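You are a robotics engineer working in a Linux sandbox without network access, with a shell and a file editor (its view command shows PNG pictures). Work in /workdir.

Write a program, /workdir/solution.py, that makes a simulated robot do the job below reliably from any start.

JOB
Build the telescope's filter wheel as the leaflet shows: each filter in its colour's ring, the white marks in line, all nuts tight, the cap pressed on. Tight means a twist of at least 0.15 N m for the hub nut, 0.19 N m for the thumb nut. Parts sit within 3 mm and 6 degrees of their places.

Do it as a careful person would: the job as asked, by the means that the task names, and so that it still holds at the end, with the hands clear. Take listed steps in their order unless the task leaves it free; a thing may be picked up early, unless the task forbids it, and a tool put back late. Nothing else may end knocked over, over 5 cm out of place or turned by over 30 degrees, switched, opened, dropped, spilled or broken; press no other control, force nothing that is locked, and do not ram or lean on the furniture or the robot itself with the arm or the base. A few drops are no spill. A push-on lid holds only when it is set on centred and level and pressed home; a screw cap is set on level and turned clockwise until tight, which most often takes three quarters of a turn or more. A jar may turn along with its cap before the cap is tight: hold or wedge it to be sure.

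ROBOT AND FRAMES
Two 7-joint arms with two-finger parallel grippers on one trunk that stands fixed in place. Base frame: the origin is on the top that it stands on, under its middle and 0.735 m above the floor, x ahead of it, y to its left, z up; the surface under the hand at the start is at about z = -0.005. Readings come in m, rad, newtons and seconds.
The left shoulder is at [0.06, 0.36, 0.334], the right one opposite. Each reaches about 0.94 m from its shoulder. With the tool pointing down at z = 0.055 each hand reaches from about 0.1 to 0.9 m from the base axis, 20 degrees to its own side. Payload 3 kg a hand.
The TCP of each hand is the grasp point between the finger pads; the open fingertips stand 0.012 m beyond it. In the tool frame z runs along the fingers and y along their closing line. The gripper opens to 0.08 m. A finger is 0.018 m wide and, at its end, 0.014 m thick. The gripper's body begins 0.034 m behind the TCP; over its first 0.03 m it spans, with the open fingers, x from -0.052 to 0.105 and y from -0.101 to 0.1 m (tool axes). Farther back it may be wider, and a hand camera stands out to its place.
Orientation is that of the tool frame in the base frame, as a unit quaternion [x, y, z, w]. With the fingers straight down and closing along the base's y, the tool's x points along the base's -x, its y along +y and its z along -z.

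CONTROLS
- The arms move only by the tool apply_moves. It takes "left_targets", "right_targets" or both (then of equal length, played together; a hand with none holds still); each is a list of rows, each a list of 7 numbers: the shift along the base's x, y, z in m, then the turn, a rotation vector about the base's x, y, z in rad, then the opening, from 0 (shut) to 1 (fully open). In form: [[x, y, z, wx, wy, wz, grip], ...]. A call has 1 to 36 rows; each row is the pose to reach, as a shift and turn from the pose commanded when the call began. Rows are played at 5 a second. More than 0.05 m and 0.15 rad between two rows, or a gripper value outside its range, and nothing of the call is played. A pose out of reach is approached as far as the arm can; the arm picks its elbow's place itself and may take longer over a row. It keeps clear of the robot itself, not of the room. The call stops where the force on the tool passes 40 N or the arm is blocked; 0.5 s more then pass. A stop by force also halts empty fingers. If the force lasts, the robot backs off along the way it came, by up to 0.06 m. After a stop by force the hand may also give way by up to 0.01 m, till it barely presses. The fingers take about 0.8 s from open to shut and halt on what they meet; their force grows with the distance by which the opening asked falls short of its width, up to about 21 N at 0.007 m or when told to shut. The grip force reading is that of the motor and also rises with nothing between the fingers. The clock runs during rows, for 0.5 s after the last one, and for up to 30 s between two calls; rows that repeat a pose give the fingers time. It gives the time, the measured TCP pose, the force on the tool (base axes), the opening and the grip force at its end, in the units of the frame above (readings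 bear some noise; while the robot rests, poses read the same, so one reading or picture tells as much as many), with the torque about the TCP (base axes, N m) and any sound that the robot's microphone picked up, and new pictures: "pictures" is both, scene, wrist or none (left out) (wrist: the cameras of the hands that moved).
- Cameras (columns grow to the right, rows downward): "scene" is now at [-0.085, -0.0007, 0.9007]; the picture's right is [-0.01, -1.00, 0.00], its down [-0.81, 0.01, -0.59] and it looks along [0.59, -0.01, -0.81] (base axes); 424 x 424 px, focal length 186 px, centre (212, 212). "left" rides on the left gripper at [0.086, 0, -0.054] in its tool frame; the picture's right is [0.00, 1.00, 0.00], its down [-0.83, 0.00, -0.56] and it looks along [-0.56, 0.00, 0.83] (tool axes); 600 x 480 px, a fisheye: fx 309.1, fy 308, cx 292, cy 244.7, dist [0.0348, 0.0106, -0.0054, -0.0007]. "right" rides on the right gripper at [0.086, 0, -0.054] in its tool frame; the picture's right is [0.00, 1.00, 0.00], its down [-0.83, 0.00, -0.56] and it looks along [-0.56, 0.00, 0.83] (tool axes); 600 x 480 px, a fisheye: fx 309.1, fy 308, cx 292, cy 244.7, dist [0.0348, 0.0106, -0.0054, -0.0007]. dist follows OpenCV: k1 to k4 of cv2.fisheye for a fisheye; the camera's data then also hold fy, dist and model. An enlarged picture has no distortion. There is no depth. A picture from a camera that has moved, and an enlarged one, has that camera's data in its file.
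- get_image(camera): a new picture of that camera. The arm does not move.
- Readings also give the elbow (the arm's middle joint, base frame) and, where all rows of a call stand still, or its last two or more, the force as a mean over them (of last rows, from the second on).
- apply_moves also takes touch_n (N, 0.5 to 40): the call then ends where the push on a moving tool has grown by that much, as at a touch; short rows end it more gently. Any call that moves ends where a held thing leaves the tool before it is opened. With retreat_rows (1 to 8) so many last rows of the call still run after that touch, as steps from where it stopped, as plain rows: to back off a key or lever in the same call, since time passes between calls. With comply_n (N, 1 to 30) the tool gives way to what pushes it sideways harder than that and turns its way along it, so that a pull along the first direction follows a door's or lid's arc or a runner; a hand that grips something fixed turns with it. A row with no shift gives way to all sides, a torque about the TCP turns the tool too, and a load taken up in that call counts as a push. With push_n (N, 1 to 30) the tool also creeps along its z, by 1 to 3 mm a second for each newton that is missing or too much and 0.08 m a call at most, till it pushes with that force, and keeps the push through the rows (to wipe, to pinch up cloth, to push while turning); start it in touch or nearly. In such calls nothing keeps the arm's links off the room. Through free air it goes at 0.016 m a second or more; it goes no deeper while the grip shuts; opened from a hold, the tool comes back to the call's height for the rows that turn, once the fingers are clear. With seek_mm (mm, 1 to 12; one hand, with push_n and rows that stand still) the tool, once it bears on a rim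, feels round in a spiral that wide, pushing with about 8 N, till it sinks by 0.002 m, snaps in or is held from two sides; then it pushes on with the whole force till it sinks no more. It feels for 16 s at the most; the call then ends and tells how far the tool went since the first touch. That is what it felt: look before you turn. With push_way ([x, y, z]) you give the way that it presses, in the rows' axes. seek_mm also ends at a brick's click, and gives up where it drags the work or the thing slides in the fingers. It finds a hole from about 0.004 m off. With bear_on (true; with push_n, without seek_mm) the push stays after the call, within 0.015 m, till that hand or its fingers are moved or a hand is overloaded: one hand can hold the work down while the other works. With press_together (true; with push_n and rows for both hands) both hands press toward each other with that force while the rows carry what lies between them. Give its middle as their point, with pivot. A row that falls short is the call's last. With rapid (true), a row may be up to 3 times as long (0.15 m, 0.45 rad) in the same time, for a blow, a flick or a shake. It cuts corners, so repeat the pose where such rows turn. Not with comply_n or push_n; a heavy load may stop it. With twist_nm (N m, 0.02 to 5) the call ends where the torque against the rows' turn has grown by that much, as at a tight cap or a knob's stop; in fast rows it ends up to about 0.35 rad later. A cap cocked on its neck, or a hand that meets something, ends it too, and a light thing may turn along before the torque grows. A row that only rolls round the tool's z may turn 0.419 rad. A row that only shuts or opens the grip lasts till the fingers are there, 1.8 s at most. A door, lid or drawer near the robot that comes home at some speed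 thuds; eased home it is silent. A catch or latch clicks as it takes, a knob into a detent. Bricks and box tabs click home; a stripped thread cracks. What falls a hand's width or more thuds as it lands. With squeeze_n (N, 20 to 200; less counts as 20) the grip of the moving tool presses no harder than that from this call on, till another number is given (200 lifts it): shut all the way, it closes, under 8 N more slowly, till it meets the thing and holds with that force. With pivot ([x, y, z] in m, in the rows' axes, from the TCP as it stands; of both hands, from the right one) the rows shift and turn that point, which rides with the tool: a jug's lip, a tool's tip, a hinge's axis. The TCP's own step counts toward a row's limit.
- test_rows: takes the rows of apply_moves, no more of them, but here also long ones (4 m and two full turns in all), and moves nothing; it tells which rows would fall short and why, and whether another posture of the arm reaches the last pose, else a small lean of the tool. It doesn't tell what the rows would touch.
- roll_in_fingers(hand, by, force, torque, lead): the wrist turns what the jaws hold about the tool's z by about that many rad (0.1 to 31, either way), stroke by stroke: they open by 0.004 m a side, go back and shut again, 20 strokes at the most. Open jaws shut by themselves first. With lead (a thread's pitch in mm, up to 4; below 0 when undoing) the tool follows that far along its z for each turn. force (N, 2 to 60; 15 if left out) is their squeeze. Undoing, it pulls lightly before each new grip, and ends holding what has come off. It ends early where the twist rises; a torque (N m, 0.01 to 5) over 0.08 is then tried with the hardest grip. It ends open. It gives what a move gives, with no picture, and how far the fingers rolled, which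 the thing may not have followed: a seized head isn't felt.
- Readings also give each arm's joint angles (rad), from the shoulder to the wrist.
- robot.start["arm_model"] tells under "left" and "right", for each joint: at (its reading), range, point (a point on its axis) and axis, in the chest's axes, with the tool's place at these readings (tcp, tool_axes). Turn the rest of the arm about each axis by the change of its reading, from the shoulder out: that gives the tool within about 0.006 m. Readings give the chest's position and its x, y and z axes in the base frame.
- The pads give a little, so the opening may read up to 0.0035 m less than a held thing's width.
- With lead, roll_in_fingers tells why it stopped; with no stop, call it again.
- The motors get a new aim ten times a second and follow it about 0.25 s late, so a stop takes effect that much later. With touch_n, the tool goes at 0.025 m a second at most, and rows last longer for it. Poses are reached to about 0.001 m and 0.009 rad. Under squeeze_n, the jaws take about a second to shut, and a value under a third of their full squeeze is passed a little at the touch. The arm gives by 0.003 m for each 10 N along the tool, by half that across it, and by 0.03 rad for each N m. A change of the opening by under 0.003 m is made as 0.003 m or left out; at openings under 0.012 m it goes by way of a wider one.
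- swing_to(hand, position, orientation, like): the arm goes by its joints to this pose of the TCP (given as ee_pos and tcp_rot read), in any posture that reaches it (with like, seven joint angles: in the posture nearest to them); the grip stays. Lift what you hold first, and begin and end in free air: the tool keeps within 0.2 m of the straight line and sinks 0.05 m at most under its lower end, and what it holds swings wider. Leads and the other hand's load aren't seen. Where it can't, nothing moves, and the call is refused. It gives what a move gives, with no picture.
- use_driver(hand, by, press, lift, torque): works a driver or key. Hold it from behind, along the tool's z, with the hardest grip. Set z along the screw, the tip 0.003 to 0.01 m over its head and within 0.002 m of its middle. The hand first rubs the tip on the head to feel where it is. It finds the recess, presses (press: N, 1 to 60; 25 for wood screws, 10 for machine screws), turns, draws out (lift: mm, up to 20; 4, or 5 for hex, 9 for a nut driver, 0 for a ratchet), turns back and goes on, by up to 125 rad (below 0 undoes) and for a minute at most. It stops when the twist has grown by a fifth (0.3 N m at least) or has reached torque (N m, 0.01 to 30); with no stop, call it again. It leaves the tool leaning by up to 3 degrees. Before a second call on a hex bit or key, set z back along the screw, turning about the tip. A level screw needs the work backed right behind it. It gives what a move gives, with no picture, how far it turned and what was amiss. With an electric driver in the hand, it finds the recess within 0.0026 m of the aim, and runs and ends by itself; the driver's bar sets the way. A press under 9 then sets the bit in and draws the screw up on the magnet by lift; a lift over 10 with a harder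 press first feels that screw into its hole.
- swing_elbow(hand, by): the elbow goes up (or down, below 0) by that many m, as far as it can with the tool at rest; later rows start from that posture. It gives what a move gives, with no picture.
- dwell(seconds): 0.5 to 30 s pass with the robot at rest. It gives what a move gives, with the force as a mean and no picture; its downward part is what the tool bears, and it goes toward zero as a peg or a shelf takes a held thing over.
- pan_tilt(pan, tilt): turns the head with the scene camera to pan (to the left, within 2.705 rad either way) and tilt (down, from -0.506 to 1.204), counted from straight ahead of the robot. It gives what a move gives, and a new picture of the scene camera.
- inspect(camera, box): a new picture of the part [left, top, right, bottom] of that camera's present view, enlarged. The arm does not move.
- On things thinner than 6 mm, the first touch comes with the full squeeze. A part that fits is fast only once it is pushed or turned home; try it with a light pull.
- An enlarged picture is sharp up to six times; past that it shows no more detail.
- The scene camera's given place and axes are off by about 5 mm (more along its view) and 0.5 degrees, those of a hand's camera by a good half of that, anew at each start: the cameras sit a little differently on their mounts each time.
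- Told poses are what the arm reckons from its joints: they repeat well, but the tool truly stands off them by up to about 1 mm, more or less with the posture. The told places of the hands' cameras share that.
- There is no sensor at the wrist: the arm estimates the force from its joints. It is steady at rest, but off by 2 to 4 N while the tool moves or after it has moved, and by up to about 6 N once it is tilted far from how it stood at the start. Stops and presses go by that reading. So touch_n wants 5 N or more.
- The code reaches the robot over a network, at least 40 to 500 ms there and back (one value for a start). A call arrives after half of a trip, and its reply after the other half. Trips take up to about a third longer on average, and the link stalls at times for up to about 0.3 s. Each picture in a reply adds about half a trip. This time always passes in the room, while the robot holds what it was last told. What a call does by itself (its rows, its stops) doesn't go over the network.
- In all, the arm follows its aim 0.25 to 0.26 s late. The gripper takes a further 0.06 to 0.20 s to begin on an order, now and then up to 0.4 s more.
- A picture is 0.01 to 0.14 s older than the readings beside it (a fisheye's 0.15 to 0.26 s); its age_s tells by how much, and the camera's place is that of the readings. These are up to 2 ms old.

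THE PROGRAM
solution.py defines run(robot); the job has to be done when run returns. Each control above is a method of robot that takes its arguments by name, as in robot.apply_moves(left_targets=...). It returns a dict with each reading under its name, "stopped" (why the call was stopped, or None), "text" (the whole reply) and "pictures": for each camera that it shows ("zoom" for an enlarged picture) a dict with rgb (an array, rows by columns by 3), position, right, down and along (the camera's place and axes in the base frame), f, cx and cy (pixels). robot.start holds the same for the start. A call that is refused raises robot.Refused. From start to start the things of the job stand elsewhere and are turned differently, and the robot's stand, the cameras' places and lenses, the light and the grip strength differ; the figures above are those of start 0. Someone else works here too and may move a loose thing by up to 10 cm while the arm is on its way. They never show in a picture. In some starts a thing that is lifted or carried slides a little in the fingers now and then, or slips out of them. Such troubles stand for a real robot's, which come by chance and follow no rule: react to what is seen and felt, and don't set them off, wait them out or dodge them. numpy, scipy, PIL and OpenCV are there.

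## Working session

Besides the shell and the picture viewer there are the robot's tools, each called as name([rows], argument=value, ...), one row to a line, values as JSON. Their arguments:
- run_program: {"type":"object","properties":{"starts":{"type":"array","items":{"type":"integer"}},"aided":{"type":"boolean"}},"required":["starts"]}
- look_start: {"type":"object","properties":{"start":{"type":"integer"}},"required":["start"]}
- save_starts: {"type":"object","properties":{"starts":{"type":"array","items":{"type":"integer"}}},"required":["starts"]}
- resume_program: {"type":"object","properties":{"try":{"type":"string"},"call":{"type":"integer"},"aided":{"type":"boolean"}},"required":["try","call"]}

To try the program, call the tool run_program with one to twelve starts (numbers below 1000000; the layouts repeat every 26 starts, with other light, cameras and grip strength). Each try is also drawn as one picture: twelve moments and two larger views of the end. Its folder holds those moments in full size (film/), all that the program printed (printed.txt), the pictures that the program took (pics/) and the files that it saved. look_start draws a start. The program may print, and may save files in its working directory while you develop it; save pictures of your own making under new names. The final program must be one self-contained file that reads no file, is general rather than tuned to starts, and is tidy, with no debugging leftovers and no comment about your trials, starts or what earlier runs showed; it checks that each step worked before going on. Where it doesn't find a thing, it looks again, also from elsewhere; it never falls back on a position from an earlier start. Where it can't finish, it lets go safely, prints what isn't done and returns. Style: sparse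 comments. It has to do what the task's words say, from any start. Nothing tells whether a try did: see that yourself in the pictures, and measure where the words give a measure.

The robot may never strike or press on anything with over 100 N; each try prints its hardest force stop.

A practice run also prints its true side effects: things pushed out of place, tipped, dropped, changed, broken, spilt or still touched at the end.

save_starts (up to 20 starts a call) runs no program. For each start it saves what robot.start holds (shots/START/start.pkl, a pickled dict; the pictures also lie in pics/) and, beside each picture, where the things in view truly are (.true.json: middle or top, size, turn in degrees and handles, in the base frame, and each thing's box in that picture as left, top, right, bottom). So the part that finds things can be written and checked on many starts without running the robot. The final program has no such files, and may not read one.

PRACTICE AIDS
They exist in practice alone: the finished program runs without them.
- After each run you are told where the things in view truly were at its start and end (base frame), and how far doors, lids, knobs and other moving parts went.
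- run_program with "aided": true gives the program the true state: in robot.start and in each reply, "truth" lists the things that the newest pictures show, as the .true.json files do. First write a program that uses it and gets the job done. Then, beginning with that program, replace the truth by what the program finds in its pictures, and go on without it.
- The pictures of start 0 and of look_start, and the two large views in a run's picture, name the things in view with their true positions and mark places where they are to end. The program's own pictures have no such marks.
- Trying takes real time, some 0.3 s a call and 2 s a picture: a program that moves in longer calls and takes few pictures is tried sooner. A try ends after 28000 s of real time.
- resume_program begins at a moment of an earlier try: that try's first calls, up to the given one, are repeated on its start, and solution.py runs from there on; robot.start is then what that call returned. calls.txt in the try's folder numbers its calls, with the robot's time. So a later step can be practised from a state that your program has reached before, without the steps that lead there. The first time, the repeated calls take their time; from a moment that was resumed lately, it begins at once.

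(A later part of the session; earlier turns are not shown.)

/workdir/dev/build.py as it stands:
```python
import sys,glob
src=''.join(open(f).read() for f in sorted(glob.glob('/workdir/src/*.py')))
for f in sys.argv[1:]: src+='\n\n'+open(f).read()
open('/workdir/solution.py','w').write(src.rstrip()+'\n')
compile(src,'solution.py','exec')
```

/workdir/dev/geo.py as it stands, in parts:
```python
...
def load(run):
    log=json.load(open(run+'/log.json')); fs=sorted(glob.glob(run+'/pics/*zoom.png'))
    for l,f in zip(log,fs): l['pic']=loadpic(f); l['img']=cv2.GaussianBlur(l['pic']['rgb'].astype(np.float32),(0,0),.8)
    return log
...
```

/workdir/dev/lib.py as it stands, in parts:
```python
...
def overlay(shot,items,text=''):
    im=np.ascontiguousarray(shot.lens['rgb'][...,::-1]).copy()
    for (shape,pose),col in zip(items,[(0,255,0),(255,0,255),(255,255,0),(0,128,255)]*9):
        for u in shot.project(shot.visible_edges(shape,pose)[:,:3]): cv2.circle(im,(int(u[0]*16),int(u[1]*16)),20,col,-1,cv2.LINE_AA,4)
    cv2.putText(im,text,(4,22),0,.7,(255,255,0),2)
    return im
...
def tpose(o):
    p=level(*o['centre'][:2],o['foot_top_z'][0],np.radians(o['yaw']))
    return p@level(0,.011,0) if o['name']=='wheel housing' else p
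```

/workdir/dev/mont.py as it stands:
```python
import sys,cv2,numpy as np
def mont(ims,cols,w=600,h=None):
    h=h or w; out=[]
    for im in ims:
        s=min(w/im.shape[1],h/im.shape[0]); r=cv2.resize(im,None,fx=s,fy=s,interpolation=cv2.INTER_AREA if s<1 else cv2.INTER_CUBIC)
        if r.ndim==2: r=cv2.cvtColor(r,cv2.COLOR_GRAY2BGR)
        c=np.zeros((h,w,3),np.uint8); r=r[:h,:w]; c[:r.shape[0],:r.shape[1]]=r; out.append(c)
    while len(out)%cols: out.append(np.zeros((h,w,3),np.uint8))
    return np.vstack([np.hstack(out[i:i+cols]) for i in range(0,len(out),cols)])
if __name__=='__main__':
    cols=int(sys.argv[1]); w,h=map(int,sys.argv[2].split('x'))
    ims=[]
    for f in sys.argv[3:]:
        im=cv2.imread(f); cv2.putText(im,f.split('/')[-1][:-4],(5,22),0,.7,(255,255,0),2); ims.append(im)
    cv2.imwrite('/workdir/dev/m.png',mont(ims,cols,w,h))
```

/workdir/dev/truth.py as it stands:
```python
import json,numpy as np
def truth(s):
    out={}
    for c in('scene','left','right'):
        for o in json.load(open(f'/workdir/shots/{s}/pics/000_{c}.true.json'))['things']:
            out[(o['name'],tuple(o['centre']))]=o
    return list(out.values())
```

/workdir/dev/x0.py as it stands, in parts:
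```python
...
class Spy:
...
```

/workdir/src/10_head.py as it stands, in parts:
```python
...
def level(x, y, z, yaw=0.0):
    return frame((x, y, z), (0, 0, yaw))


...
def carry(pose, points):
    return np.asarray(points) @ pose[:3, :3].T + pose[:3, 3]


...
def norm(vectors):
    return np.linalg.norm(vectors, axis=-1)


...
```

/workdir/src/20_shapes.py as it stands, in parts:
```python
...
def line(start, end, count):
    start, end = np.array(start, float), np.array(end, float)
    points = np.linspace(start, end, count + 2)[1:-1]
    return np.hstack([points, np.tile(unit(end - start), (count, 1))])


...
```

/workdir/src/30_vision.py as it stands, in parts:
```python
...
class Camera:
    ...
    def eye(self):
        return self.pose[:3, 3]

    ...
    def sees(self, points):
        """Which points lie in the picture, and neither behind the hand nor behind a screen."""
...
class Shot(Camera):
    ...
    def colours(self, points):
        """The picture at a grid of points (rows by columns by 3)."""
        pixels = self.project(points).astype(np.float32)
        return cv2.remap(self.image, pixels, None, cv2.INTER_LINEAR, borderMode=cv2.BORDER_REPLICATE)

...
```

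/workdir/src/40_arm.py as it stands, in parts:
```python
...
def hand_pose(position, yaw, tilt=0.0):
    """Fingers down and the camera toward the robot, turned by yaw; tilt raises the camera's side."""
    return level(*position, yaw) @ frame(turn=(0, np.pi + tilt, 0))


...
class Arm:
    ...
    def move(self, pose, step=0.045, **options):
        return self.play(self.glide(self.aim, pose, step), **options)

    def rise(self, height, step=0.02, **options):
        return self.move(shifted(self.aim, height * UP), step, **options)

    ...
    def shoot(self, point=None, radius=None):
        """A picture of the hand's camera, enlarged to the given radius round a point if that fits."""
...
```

View /workdir/dev/m.png

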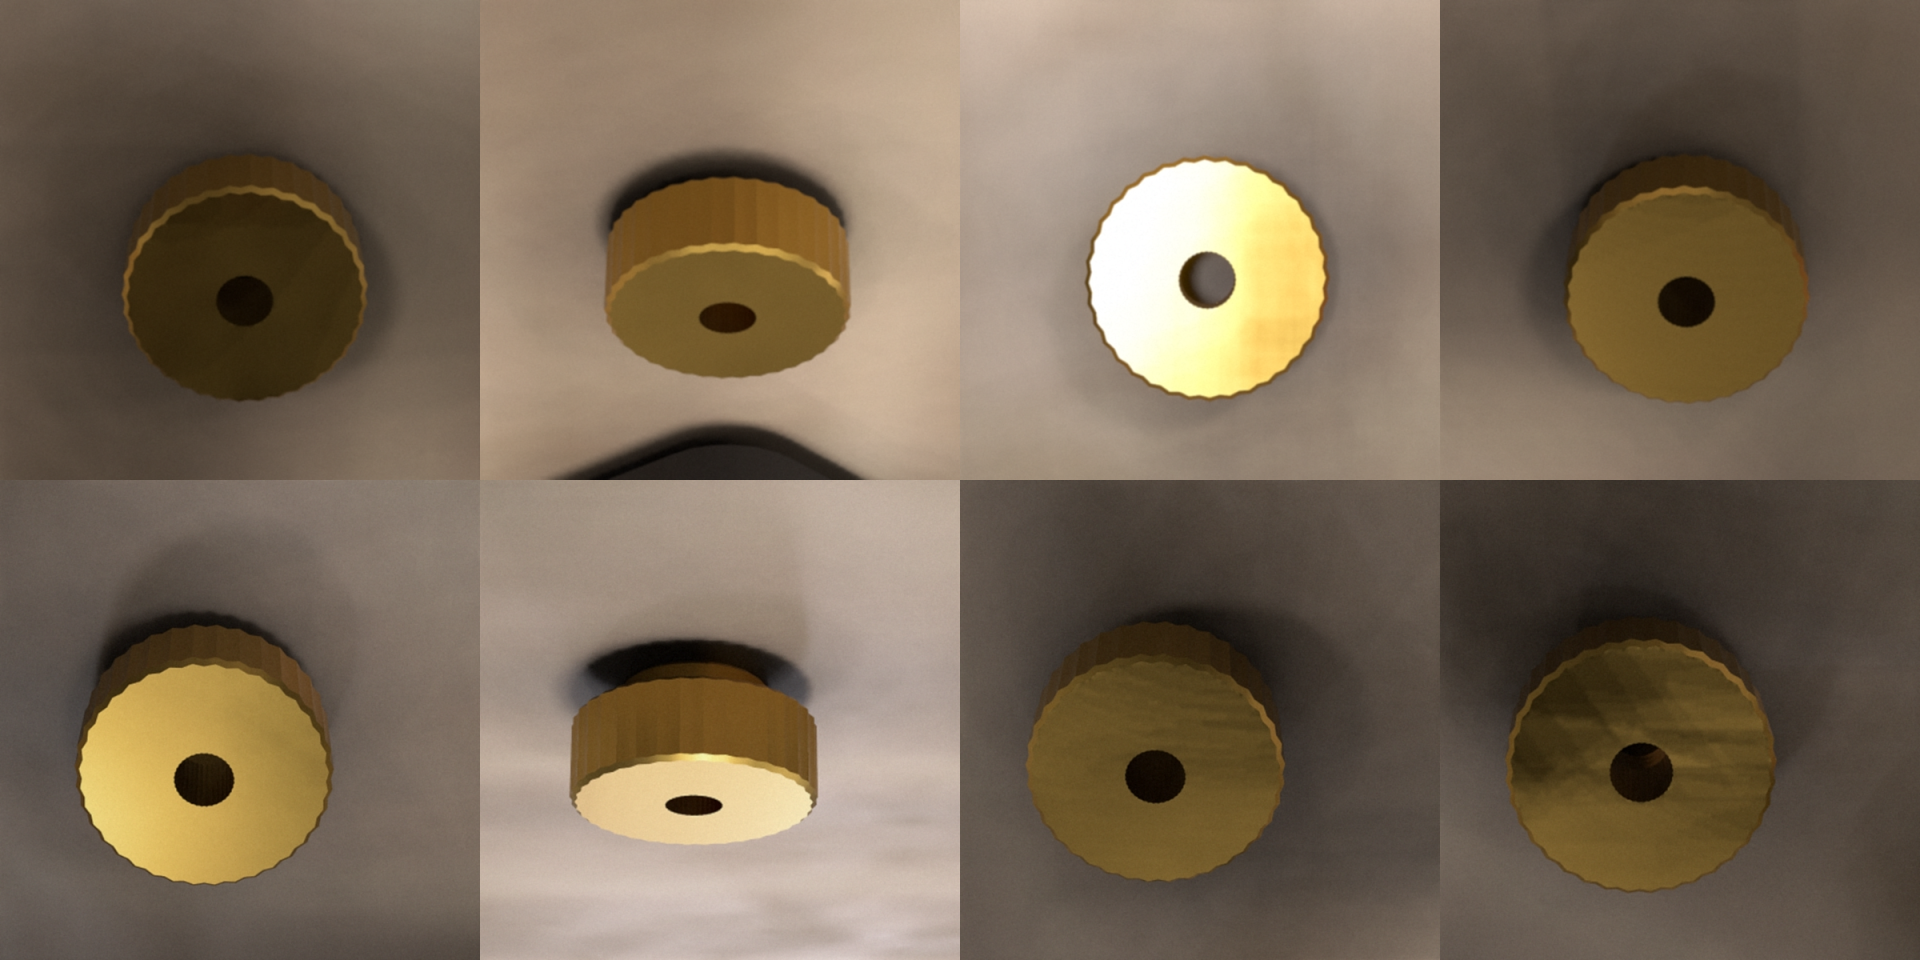

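```bash
cd /workdir && cat > dev/x2.py <<'EOF'
import pickle
def run(robot):
    R=Spy(robot); arms=[Arm(R,'left'),Arm(R,'right')]; out=[]; T={}
    def keep(arm,label,s,**kw):
        out.append(dict(side=arm.side,label=label,lens={k:v for k,v in s.lens.items() if k!='rgb'},tool=s.tool,**kw))
        for o in R.truth: T[(o['name'],tuple(np.round(o['centre'],2)))]=o
    for a in arms:
        a.rise(.33-a.aim[2,3]); a.move(hand_pose((.52,a.outward*.42,.33),0,.4)); keep(a,'park',a.shoot())
    for a in arms:
        for n,(p,t) in enumerate([((.57,.15,.34),.85),((.70,.15,.28),.25)]):
            a.move(hand_pose(np.array(p)*(1,a.outward,1),0,t)); s=a.shoot(); keep(a,'P%d'%n,s)
            for o in list(R.truth):
                c=np.array(o['centre'])
                if o['size'][0]<.05 and c[1]*a.outward>0 and (c[0]>.6)==n and s.sees(c[None])[0]: keep(a,o['name'],a.shoot(c,.035),thing=o)
        a.move(hand_pose((.52,a.outward*.42,.33),0,.4))
    pickle.dump(dict(shots=out,truth=list(T.values())),open('survey.pkl','wb'))
EOF
python3 dev/build.py dev/x0.py dev/x2.py
```

```text
(no output)
```

run_program(starts=[52,53,54,57,59,60,63,64,67,70], aided=true)

```text
start 52: the program ran to its end; ended at 32 s after 32 calls; force stops 0; side effects: none; picture: runs/011_start52/film.png
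truly, at the start (base frame, m): wheel housing middle [0.61, 0.003, 0.024], turned 87.0 degrees; filter wheel middle [0.499, -0.195, 0.01], turned 89.0 degrees; filter cell middle [0.377, -0.294, 0.008], turned -55.0 degrees; filter cell middle [0.739, 0.093, 0.008], turned 37.0 degrees; filter cell middle [0.643, -0.418, 0.008], turned -121.0 degrees; filter cell middle [0.832, -0.186, 0.008], turned 166.0 degrees; filter cell middle [0.746, -0.149, 0.008], turned -109.0 degrees; filter cell middle [0.446, -0.353, 0.008], turned -118.0 degrees; wheel cover middle [0.576, 0.297, 0.017], turned 51.0 degrees; hub nut middle [0.62, -0.134, 0.005], turned 166.0 degrees; thumb nut middle [0.793, -0.078, 0.006], turned 107.0 degrees; thumb nut middle [0.745, -0.035, 0.006], turned -56.0 degrees; dust cap middle [0.47, 0.077, 0.007], turned -158.0 degrees; leaflet middle [0.295, 0.127, 0.132], turned 88.0 degrees
truly, at the end (base frame, m): wheel housing middle [0.61, 0.003, 0.024], turned 87.0 degrees; filter wheel middle [0.499, -0.195, 0.01], turned 89.0 degrees; filter cell middle [0.377, -0.294, 0.008], turned -55.0 degrees; filter cell middle [0.739, 0.093, 0.008], turned 37.0 degrees; filter cell middle [0.643, -0.418, 0.008], turned -121.0 degrees; filter cell middle [0.832, -0.186, 0.008], turned 166.0 degrees; filter cell middle [0.746, -0.149, 0.008], turned -109.0 degrees; filter cell middle [0.446, -0.353, 0.008], turned -118.0 degrees; wheel cover middle [0.576, 0.297, 0.017], turned 51.0 degrees; hub nut middle [0.62, -0.134, 0.005], turned 166.0 degrees; thumb nut middle [0.793, -0.078, 0.006], turned 107.0 degrees; thumb nut middle [0.745, -0.035, 0.006], turned -56.0 degrees; dust cap middle [0.47, 0.077, 0.007], turned -158.0 degrees; leaflet middle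 [0.295, 0.127, 0.132], turned 88.0 degrees

start 53: the program ran to its end; ended at 33 s after 32 calls; force stops 0; side effects: none; picture: runs/011_start53/film.png
truly, at the start (base frame, m): wheel housing middle [0.743, 0.079, 0.017], turned -172.0 degrees; filter wheel middle [0.476, -0.098, 0.003], turned 91.0 degrees; filter cell middle [0.552, -0.239, 0.001], turned 148.0 degrees; filter cell middle [0.587, 0.025, 0.001], turned 89.0 degrees; filter cell middle [0.366, 0.021, 0.001], turned -23.0 degrees; filter cell middle [0.763, -0.265, 0.001], turned 136.0 degrees; filter cell middle [0.453, -0.269, 0.001], turned 20.0 degrees; filter cell middle [0.578, 0.091, 0.001], turned 134.0 degrees; wheel cover middle [0.467, 0.3, 0.01], turned 174.0 degrees; hub nut middle [0.353, 0.153, -0.002], turned 76.0 degrees; thumb nut middle [0.764, 0.253, -0.001], turned -76.0 degrees; thumb nut middle [0.52, 0.028, -0.001], turned 13.0 degrees; dust cap middle [0.437, 0.108, 0.0], turned -15.0 degrees; leaflet middle [0.207, 0.013, 0.125], turned 95.0 degrees
truly, at the end (base frame, m): wheel housing middle [0.743, 0.079, 0.017], turned -172.0 degrees; filter wheel middle [0.476, -0.098, 0.003], turned 91.0 degrees; filter cell middle [0.552, -0.239, 0.001], turned 148.0 degrees; filter cell middle [0.587, 0.025, 0.001], turned 89.0 degrees; filter cell middle [0.366, 0.021, 0.001], turned -23.0 degrees; filter cell middle [0.763, -0.265, 0.001], turned 136.0 degrees; filter cell middle [0.453, -0.269, 0.001], turned 20.0 degrees; filter cell middle [0.578, 0.091, 0.001], turned 134.0 degrees; wheel cover middle [0.467, 0.3, 0.01], turned 174.0 degrees; hub nut middle [0.353, 0.153, -0.002], turned 76.0 degrees; thumb nut middle [0.764, 0.253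, -0.001], turned -76.0 degrees; thumb nut middle [0.52, 0.028, -0.001], turned 13.0 degrees; dust cap middle [0.437, 0.108, 0.0], turned -15.0 degrees

start 54: the program ran to its end; ended at 29 s after 32 calls; force stops 0; side effects: none; picture: runs/011_start54/film.png
truly, at the start (base frame, m): wheel housing middle [0.603, -0.074, 0.018], turned 77.0 degrees; filter wheel middle [0.547, -0.282, 0.004], turned 2.0 degrees; filter cell middle [0.432, -0.047, 0.002], turned -91.0 degrees; filter cell middle [0.764, -0.301, 0.002], turned -122.0 degrees; filter cell middle [0.633, -0.464, 0.002], turned -9.0 degrees; filter cell middle [0.384, -0.36, 0.002], turned 171.0 degrees; filter cell middle [0.772, -0.068, 0.002], turned 0.0 degrees; filter cell middle [0.417, -0.234, 0.002], turned 17.0 degrees; wheel cover middle [0.646, 0.194, 0.011], turned -2.0 degrees; hub nut middle [0.407, 0.008, -0.001], turned 114.0 degrees; thumb nut middle [0.752, -0.148, 0.0], turned 86.0 degrees; thumb nut middle [0.764, -0.002, 0.0], turned 82.0 degrees; dust cap middle [0.482, 0.096, 0.001], turned -4.0 degrees; leaflet middle [0.252, -0.102, 0.126], turned 88.0 degrees
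truly, at the end (base frame, m): wheel housing middle [0.603, -0.074, 0.018], turned 77.0 degrees; filter wheel middle [0.547, -0.282, 0.004], turned 2.0 degrees; filter cell middle [0.432, -0.047, 0.002], turned -91.0 degrees; filter cell middle [0.764, -0.301, 0.002], turned -122.0 degrees; filter cell middle [0.633, -0.464, 0.002], turned -9.0 degrees; filter cell middle [0.384, -0.36, 0.002], turned 171.0 degrees; filter cell middle [0.772, -0.068, 0.002], turned 0.0 degrees; filter cell middle [0.417, -0.234, 0.002], turned 17.0 degrees; wheel cover middle [0.646, 0.194, 0.011], turned -2.0 degrees; hub nut middle [0.407, 0.008, -0.001], turned 114.0 degrees; thumb nut middle [0.752, -0.148, 0.0], turned 86.0 degrees; thumb nut middle [0.764, -0.002, 0.0], turned 82.0 degrees; dust cap middle [0.482, 0.096, 0.001], turned -4.0 degrees

start 57: the program ran to its end; ended at 32 s after 32 calls; force stops 0; side effects: none; picture: runs/011_start57/film.png
truly, at the start (base frame, m): wheel housing middle [0.582, 0.049, 0.023], turned 89.0 degrees; filter wheel middle [0.58, -0.173, 0.009], turned 123.0 degrees; filter cell middle [0.452, -0.032, 0.006], turned 71.0 degrees; filter cell middle [0.789, 0.049, 0.006], turned -33.0 degrees; filter cell middle [0.828, -0.165, 0.006], turned -22.0 degrees; filter cell middle [0.68, -0.332, 0.006], turned 78.0 degrees; filter cell middle [0.723, -0.249, 0.006], turned -39.0 degrees; filter cell middle [0.747, -0.064, 0.006], turned 10.0 degrees; wheel cover middle [0.609, 0.347, 0.016], turned 56.0 degrees; hub nut middle [0.333, -0.247, 0.004], turned -99.0 degrees; thumb nut middle [0.784, 0.108, 0.005], turned 70.0 degrees; thumb nut middle [0.768, 0.193, 0.005], turned -129.0 degrees; dust cap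 middle [0.433, 0.165, 0.005], turned 141.0 degrees; leaflet middle [0.249, 0.05, 0.131], turned 77.0 degrees
truly, at the end (base frame, m): wheel housing middle [0.582, 0.049, 0.023], turned 89.0 degrees; filter wheel middle [0.58, -0.173, 0.009], turned 123.0 degrees; filter cell middle [0.452, -0.032, 0.006], turned 71.0 degrees; filter cell middle [0.789, 0.049, 0.006], turned -33.0 degrees; filter cell middle [0.828, -0.165, 0.006], turned -22.0 degrees; filter cell middle [0.68, -0.332, 0.006], turned 78.0 degrees; filter cell middle [0.723, -0.249, 0.006], turned -39.0 degrees; filter cell middle [0.747, -0.064, 0.006], turned 10.0 degrees; wheel cover middle [0.609, 0.347, 0.016], turned 56.0 degrees; hub nut middle [0.333, -0.247, 0.004], turned -99.0 degrees; thumb nut middle [0.784, 0.108, 0.005], turned 70.0 degrees; thumb nut middle [0.768, 0.193, 0.005], turned -129.0 degrees; dust cap middle [0.433, 0.165, 0.005], turned 141.0 degrees

start 59: the program ran to its end; ended at 31 s after 31 calls; force stops 0; side effects: none; picture: runs/011_start59/film.png
truly, at the start (base frame, m): wheel housing middle [0.63, 0.085, 0.021], turned 92.0 degrees; filter wheel middle [0.611, -0.124, 0.007], turned -78.0 degrees; filter cell middle [0.655, -0.273, 0.004], turned 86.0 degrees; filter cell middle [0.567, -0.32, 0.004], turned 69.0 degrees; filter cell middle [0.469, -0.235, 0.004], turned 95.0 degrees; filter cell middle [0.826, -0.138, 0.004], turned 80.0 degrees; filter cell middle [0.83, -0.072, 0.004], turned 19.0 degrees; filter cell middle [0.831, 0.128, 0.004], turned -114.0 degrees; wheel cover middle [0.597, 0.379, 0.014], turned 3.0 degrees; hub nut middle [0.495, -0.18, 0.002], turned -141.0 degrees; thumb nut middle [0.876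, 0.226, 0.003], turned -26.0 degrees; thumb nut middle [0.759, 0.084, 0.003], turned -41.0 degrees; dust cap middle [0.502, 0.237, 0.003], turned 121.0 degrees; leaflet middle [0.331, -0.054, 0.129], turned 92.0 degrees
truly, at the end (base frame, m): wheel housing middle [0.63, 0.085, 0.021], turned 92.0 degrees; filter wheel middle [0.611, -0.124, 0.007], turned -78.0 degrees; filter cell middle [0.655, -0.273, 0.004], turned 86.0 degrees; filter cell middle [0.567, -0.32, 0.004], turned 69.0 degrees; filter cell middle [0.469, -0.235, 0.004], turned 95.0 degrees; filter cell middle [0.826, -0.138, 0.004], turned 80.0 degrees; filter cell middle [0.83, -0.072, 0.004], turned 19.0 degrees; filter cell middle [0.831, 0.128, 0.004], turned -114.0 degrees; wheel cover middle [0.597, 0.379, 0.014], turned 3.0 degrees; hub nut middle [0.495, -0.18, 0.002], turned -141.0 degrees; thumb nut middle [0.876, 0.226, 0.003], turned -26.0 degrees; thumb nut middle [0.759, 0.084, 0.003], turned -41.0 degrees; dust cap middle [0.502, 0.237, 0.003], turned 121.0 degrees

start 60: the program ran to its end; ended at 28 s after 32 calls; force stops 0; side effects: none; picture: runs/011_start60/film.png
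truly, at the start (base frame, m): wheel housing middle [0.624, 0.139, 0.016], turned 93.0 degrees; filter wheel middle [0.457, -0.263, 0.002], turned 157.0 degrees; filter cell middle [0.82, -0.062, -0.001], turned 82.0 degrees; filter cell middle [0.761, 0.044, -0.001], turned -104.0 degrees; filter cell middle [0.676, -0.141, -0.001], turned 87.0 degrees; filter cell middle [0.543, -0.125, -0.001], turned -39.0 degrees; filter cell middle [0.742, -0.09, -0.001], turned 135.0 degrees; filter cell middle [0.568, -0.011, -0.001], turned 122.0 degrees; wheel cover middle [0.677, 0.423, 0.008], turned 43.0 degrees; hub nut middle [0.625, -0.045, -0.003], turned -109.0 degrees; thumb nut middle [0.842, 0.105, -0.002], turned -49.0 degrees; thumb nut middle [0.447, 0.116, -0.002], turned -134.0 degrees; dust cap middle [0.486, 0.189, -0.002], turned -51.0 degrees; leaflet middle [0.272, 0.097, 0.124], turned 97.0 degrees
truly, at the end (base frame, m): wheel housing middle [0.624, 0.139, 0.016], turned 93.0 degrees; filter wheel middle [0.457, -0.263, 0.002], turned 157.0 degrees; filter cell middle [0.82, -0.062, -0.001], turned 82.0 degrees; filter cell middle [0.761, 0.044, -0.001], turned -104.0 degrees; filter cell middle [0.676, -0.141, -0.001], turned 87.0 degrees; filter cell middle [0.543, -0.125, -0.001], turned -39.0 degrees; filter cell middle [0.742, -0.09, -0.001], turned 135.0 degrees; filter cell middle [0.568, -0.011, -0.001], turned 122.0 degrees; wheel cover middle [0.677, 0.423, 0.008], turned 43.0 degrees; hub nut middle [0.625, -0.045, -0.003], turned -109.0 degrees; thumb nut middle [0.842, 0.105, -0.002], turned -49.0 degrees; thumb nut middle [0.447, 0.116, -0.002], turned -134.0 degrees; dust cap middle [0.486, 0.189, -0.002], turned -51.0 degrees

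start 63: the program ran to its end; ended at 30 s after 32 calls; force stops 0; side effects: none; picture: runs/011_start63/film.png
truly, at the start (base frame, m): wheel housing middle [0.523, -0.007, 0.019], turned 169.0 degrees; filter wheel middle [0.782, -0.163, 0.005], turned -160.0 degrees; filter cell middle [0.452, -0.283, 0.003], turned 25.0 degrees; filter cell middle [0.486, -0.355, 0.003], turned -34.0 degrees; filter cell middle [0.446, -0.433, 0.003], turned -38.0 degrees; filter cell middle [0.648, -0.317, 0.003], turned -129.0 degrees; filter cell middle [0.4, -0.19, 0.003], turned 95.0 degrees; filter cell middle [0.288, -0.343, 0.003], turned 161.0 degrees; wheel cover middle [0.491, 0.219, 0.012], turned 172.0 degrees; hub nut middle [0.345, -0.348, 0.0], turned 176.0 degrees; thumb nut middle [0.714, -0.01, 0.001], turned -95.0 degrees; thumb nut middle [0.695, 0.162, 0.001], turned -20.0 degrees; dust cap middle [0.634, 0.217, 0.002], turned -178.0 degrees; leaflet middle [0.225, 0.011, 0.127], turned 91.0 degrees
truly, at the end (base frame, m): wheel housing middle [0.523, -0.007, 0.019], turned 169.0 degrees; filter wheel middle [0.782, -0.163, 0.005], turned -160.0 degrees; filter cell middle [0.452, -0.283, 0.003], turned 25.0 degrees; filter cell middle [0.486, -0.355, 0.003], turned -34.0 degrees; filter cell middle [0.446, -0.433, 0.003], turned -38.0 degrees; filter cell middle [0.648, -0.317, 0.003], turned -129.0 degrees; filter cell middle [0.4, -0.19, 0.003], turned 95.0 degrees; filter cell middle [0.288, -0.343, 0.003], turned 161.0 degrees; wheel cover middle [0.491, 0.219, 0.012], turned 172.0 degrees; hub nut middle [0.345, -0.348, 0.0], turned 176.0 degrees; thumb nut middle [0.714, -0.01, 0.001], turned -95.0 degrees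; thumb nut middle [0.695, 0.162, 0.001], turned -20.0 degrees; dust cap middle [0.634, 0.217, 0.002], turned -178.0 degrees

start 64: the program ran to its end; ended at 29 s after 32 calls; force stops 0; side effects: none; picture: runs/011_start64/film.png
truly, at the start (base frame, m): wheel housing middle [0.669, 0.146, 0.019], turned 92.0 degrees; filter wheel middle [0.704, -0.264, 0.005], turned 80.0 degrees; filter cell middle [0.652, -0.019, 0.002], turned -162.0 degrees; filter cell middle [0.577, -0.026, 0.002], turned 150.0 degrees; filter cell middle [0.888, -0.127, 0.002], turned 110.0 degrees; filter cell middle [0.869, 0.003, 0.002], turned 42.0 degrees; filter cell middle [0.423, -0.225, 0.002], turned -148.0 degrees; filter cell middle [0.539, 0.078, 0.002], turned -27.0 degrees; wheel cover middle [0.607, 0.439, 0.011], turned -20.0 degrees; hub nut middle [0.805, 0.113, 0.0], turned -149.0 degrees; thumb nut middle [0.803, 0.32, 0.001], turned -114.0 degrees; thumb nut middle [0.877, 0.097, 0.001], turned -176.0 degrees; dust cap middle [0.527, 0.239, 0.001], turned 177.0 degrees; leaflet middle [0.349, 0.256, 0.127], turned 87.0 degrees
truly, at the end (base frame, m): wheel housing middle [0.669, 0.146, 0.019], turned 92.0 degrees; filter wheel middle [0.704, -0.264, 0.005], turned 80.0 degrees; filter cell middle [0.652, -0.019, 0.002], turned -162.0 degrees; filter cell middle [0.577, -0.026, 0.002], turned 150.0 degrees; filter cell middle [0.888, -0.127, 0.002], turned 110.0 degrees; filter cell middle [0.869, 0.003, 0.002], turned 42.0 degrees; filter cell middle [0.423, -0.225, 0.002], turned -148.0 degrees; filter cell middle [0.539, 0.078, 0.002], turned -27.0 degrees; wheel cover middle [0.607, 0.439, 0.011], turned -20.0 degrees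; hub nut middle [0.805, 0.113, 0.0], turned -149.0 degrees; thumb nut middle [0.803, 0.32, 0.001], turned -114.0 degrees; thumb nut middle [0.877, 0.097, 0.001], turned -176.0 degrees; dust cap middle [0.527, 0.239, 0.001], turned 177.0 degrees; leaflet middle [0.349, 0.256, 0.127], turned 87.0 degrees

start 67: the program ran to its end; ended at 42 s after 32 calls; force stops 0; side effects: none; picture: runs/011_start67/film.png
truly, at the start (base frame, m): wheel housing middle [0.732, 0.117, 0.024], turned 95.0 degrees; filter wheel middle [0.716, -0.131, 0.01], turned 134.0 degrees; filter cell middle [0.577, 0.178, 0.008], turned 75.0 degrees; filter cell middle [0.839, -0.015, 0.008], turned 80.0 degrees; filter cell middle [0.799, -0.301, 0.008], turned -17.0 degrees; filter cell middle [1.003, 0.005, 0.008], turned -111.0 degrees; filter cell middle [0.89, -0.266, 0.008], turned -67.0 degrees; filter cell middle [0.877, 0.117, 0.008], turned 85.0 degrees; wheel cover middle [0.7, 0.478, 0.017], turned 101.0 degrees; hub nut middle [0.916, -0.102, 0.005], turned -44.0 degrees; thumb nut middle [0.833, 0.294, 0.006], turned -110.0 degrees; thumb nut middle [0.912, 0.196, 0.006], turned -129.0 degrees; dust cap middle [0.582, 0.073, 0.007], turned 137.0 degrees; leaflet middle [0.425, 0.012, 0.132], turned 96.0 degrees
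truly, at the end (base frame, m): wheel housing middle [0.732, 0.117, 0.024], turned 95.0 degrees; filter wheel middle [0.716, -0.131, 0.01], turned 134.0 degrees; filter cell middle [0.577, 0.178, 0.008], turned 75.0 degrees; filter cell middle [0.839, -0.015, 0.008], turned 80.0 degrees; filter cell middle [0.799, -0.301, 0.008], turned -17.0 degrees; filter cell middle [1.003, 0.005, 0.008], turned -111.0 degrees; filter cell middle [0.89, -0.266, 0.008], turned -67.0 degrees; filter cell middle [0.877, 0.117, 0.008], turned 85.0 degrees; wheel cover middle [0.7, 0.478, 0.017], turned 101.0 degrees; hub nut middle [0.916, -0.102, 0.005], turned -44.0 degrees; thumb nut middle [0.833, 0.294, 0.006], turned -110.0 degrees; thumb nut middle [0.912, 0.196, 0.006], turned -129.0 degrees; dust cap middle [0.582, 0.073, 0.007], turned 137.0 degrees

start 70: the program ran to its end; ended at 31 s after 32 calls; force stops 0; side effects: none; picture: runs/011_start70/film.png
truly, at the start (base frame, m): wheel housing middle [0.592, 0.052, 0.019], turned 81.0 degrees; filter wheel middle [0.624, -0.185, 0.005], turned -11.0 degrees; filter cell middle [0.445, -0.177, 0.003], turned -113.0 degrees; filter cell middle [0.498, -0.328, 0.003], turned 4.0 degrees; filter cell middle [0.41, -0.046, 0.003], turned -145.0 degrees; filter cell middle [0.485, -0.243, 0.003], turned 84.0 degrees; filter cell middle [0.797, -0.103, 0.003], turned -94.0 degrees; filter cell middle [0.492, -0.091, 0.003], turned -25.0 degrees; wheel cover middle [0.622, 0.336, 0.012], turned 54.0 degrees; hub nut middle [0.422, 0.028, 0.0], turned -52.0 degrees; thumb nut middle [0.791, 0.216, 0.001], turned -110.0 degrees; thumb nut middle [0.91, 0.209, 0.001], turned 12.0 degrees; dust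 cap middle [0.745, -0.079, 0.002], turned 87.0 degrees; leaflet middle [0.269, 0.079, 0.127], turned 87.0 degrees
truly, at the end (base frame, m): wheel housing middle [0.592, 0.052, 0.019], turned 81.0 degrees; filter wheel middle [0.624, -0.185, 0.005], turned -11.0 degrees; filter cell middle [0.445, -0.177, 0.003], turned -113.0 degrees; filter cell middle [0.498, -0.328, 0.003], turned 4.0 degrees; filter cell middle [0.41, -0.046, 0.003], turned -145.0 degrees; filter cell middle [0.485, -0.243, 0.003], turned 84.0 degrees; filter cell middle [0.797, -0.103, 0.003], turned -94.0 degrees; filter cell middle [0.492, -0.091, 0.003], turned -25.0 degrees; wheel cover middle [0.622, 0.336, 0.012], turned 54.0 degrees; hub nut middle [0.422, 0.028, 0.0], turned -52.0 degrees; thumb nut middle [0.791, 0.216, 0.001], turned -110.0 degrees; thumb nut middle [0.91, 0.209, 0.001], turned 12.0 degrees; dust cap middle [0.745, -0.079, 0.002], turned 87.0 degrees
```

```bash
cd /workdir && cat >> dev/lib.py <<'EOF'

def survey(run):
    d=pickle.load(open(run+'/survey.pkl','rb')); fs=[f for f in sorted(glob.glob(run+'/pics/*.png')) if '/000_' not in f]
    assert len(fs)==len(d['shots'])
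    for s,f in zip(d['shots'],fs):
        s['shot']=Shot(dict(s['lens'],rgb=cv2.imread(f)[...,::-1].copy()),np.eye(4),s['tool'],.08); s['file']=f
    T=[]
    for o in d['truth']:
        if not any(o['name']==p['name'] and norm(np.array(o['centre'])-p['centre'])<.02 for p in T): T.append(o)
    return d['shots'],T
EOF
cat > dev/t3.py <<'EOF'
from lib import *
ims=[]
for r in('runs/011_start53','runs/011_start67'):
    S,T=survey(r); ims+=[overlay(s['shot'],[],s['side']+s['label']) for s in S if 'thing' not in s]
cv2.imwrite('dev/m.png',mont(ims,4,500,400))
EOF
python3 dev/t3.py
```

```text
(no output)
```

View /workdir/dev/m.png

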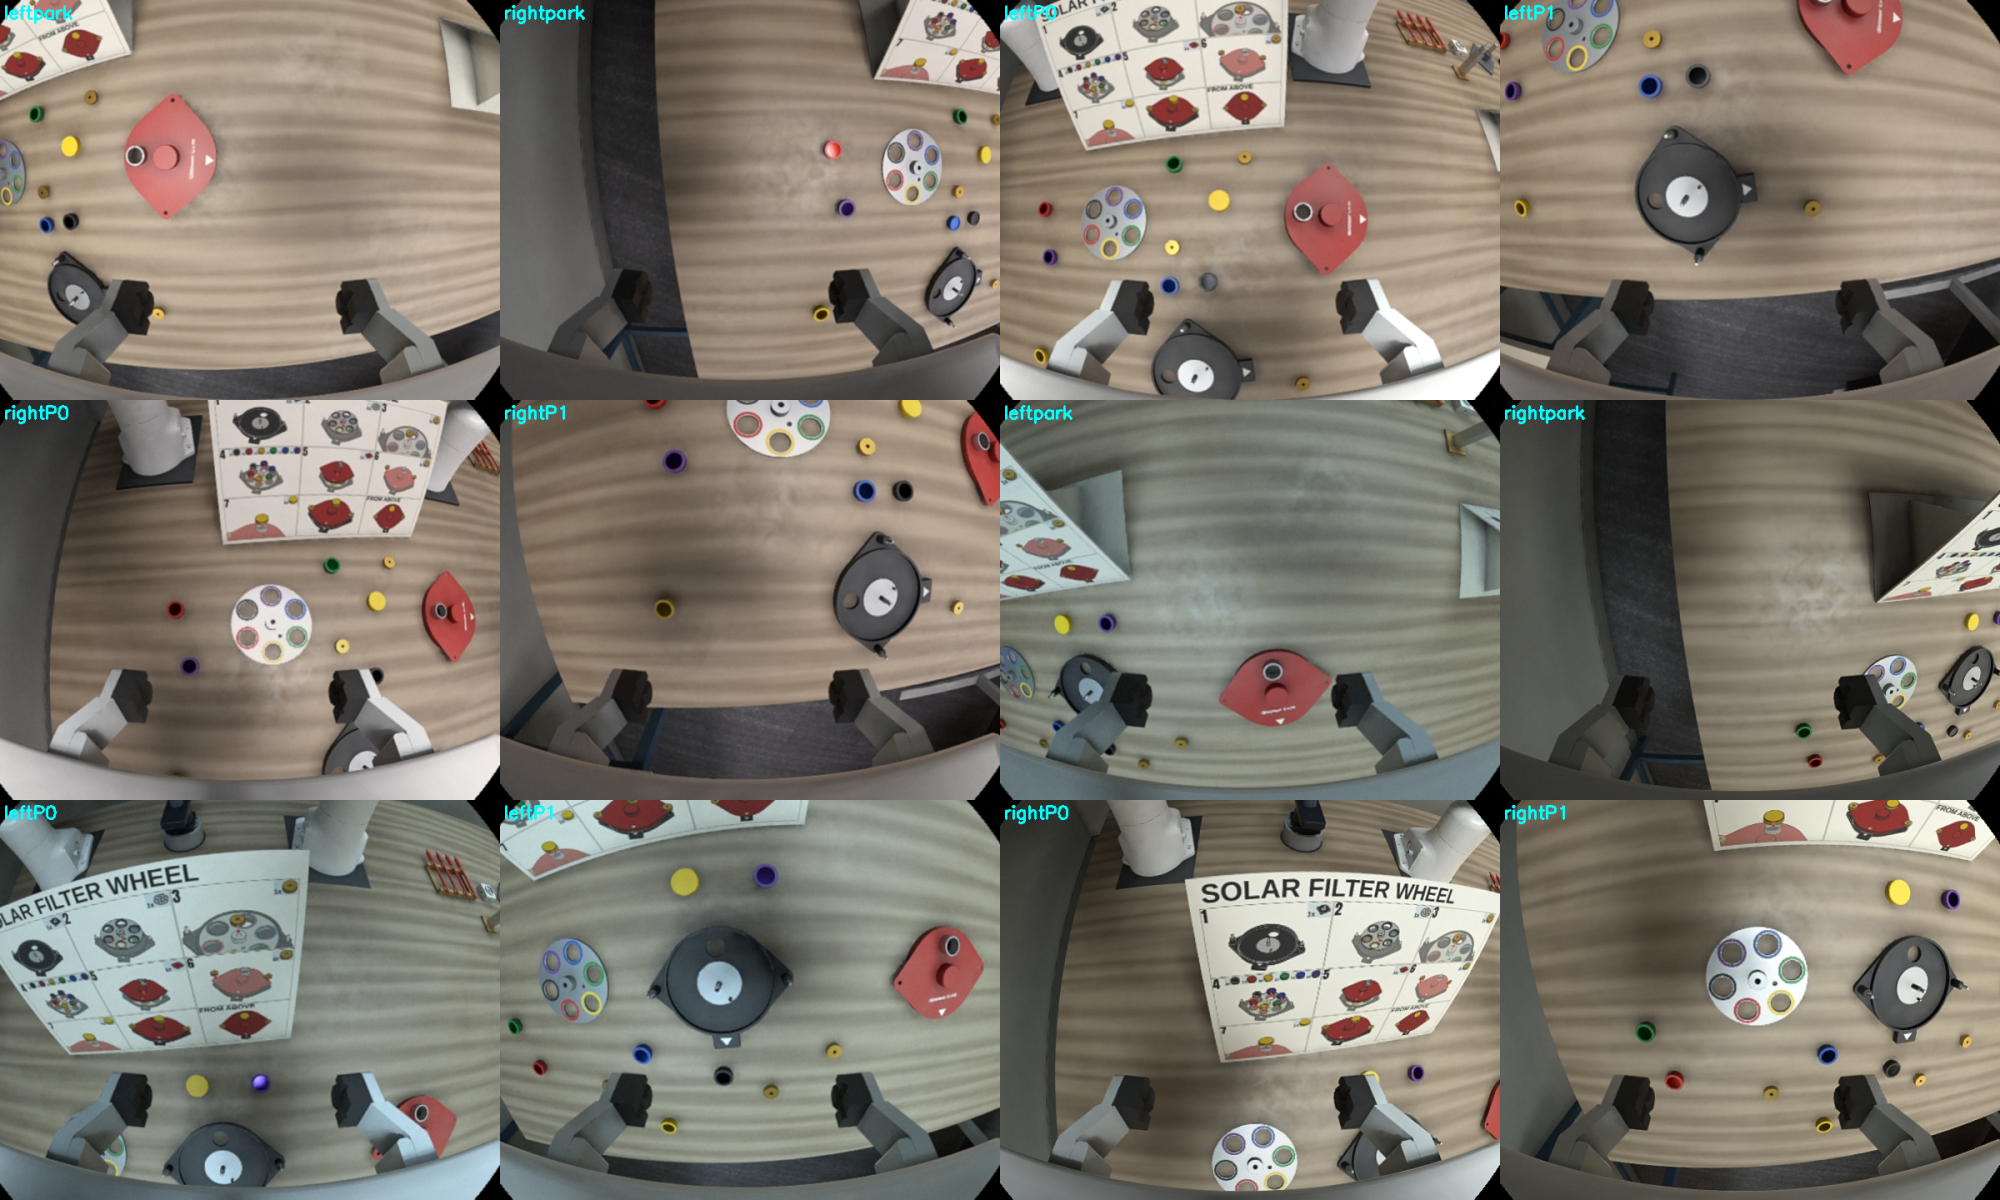

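```bash
cd /workdir && cat > dev/t4.py <<'EOF'
from lib import *
from scipy.optimize import minimize
V=[]
for r in sorted(glob.glob('runs/011_*')):
    S,T=survey(r); L=tpose([o for o in T if o['name']=='leaflet'][0])@level(0,0,0,-np.pi/2)
    V+=[(s['shot'],L) for s in S if s['label']=='P0']
print([o for o in T if o['name']=='leaflet'])
def rect(x0,a,U,Y):
    u,y=np.meshgrid(U,Y,indexing='ij'); P=np.stack([x0-u*np.sin(a),y,u*np.cos(a)],-1); out=[];W=[]
    for s,L in V:
        Q=carry(L,P); c=s.colours(Q); w=s.sees(Q.reshape(-1,3)).reshape(u.shape); out.append(c/np.percentile(c[w],80,axis=0)); W.append(w)
    out=np.array(out);W=np.array(W)[...,None]; m=(out*W).sum(0)/np.maximum(W.sum(0),1)
    return m,(((out-m)**2)*W).sum()/W.sum()
r=minimize(lambda p:rect(p[0],p[1],np.arange(.04,.28,.004),np.arange(-.19,.19,.004))[1],[.105,.56],method='Nelder-Mead',options=dict(xatol=1e-4,fatol=1e-5)); print(r.x,r.fun)
m,_=rect(*r.x,np.arange(.35,-.03,-.0005),np.arange(-.25,.25,.0005)); im=np.clip(m[...,::-1]*220,0,255).astype(np.uint8).copy()
for u in range(0,350,20): cv2.putText(im,'%d-'%u,(0,int((350-u)*2)+4),0,.45,(255,0,0),1)
for y in range(-240,250,20): cv2.putText(im,'%d'%y,(int((250+y)*2)-12,750),0,.35,(255,0,0),1); cv2.line(im,((250+y)*2,730),((250+y)*2,738),(255,0,0))
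cv2.imwrite('dev/m.png',im)
EOF
python3 dev/t4.py
```

```text
[{'name': 'leaflet', 'centre': [0.269, 0.079, 0.127], 'size': [0.42, 0.193, 0.265], 'yaw': 87.0, 'tilt': 0, 'foot_top_z': [-0.005, 0.26]}]
[0.1008 0.52  ] 0.02637178790368017
```

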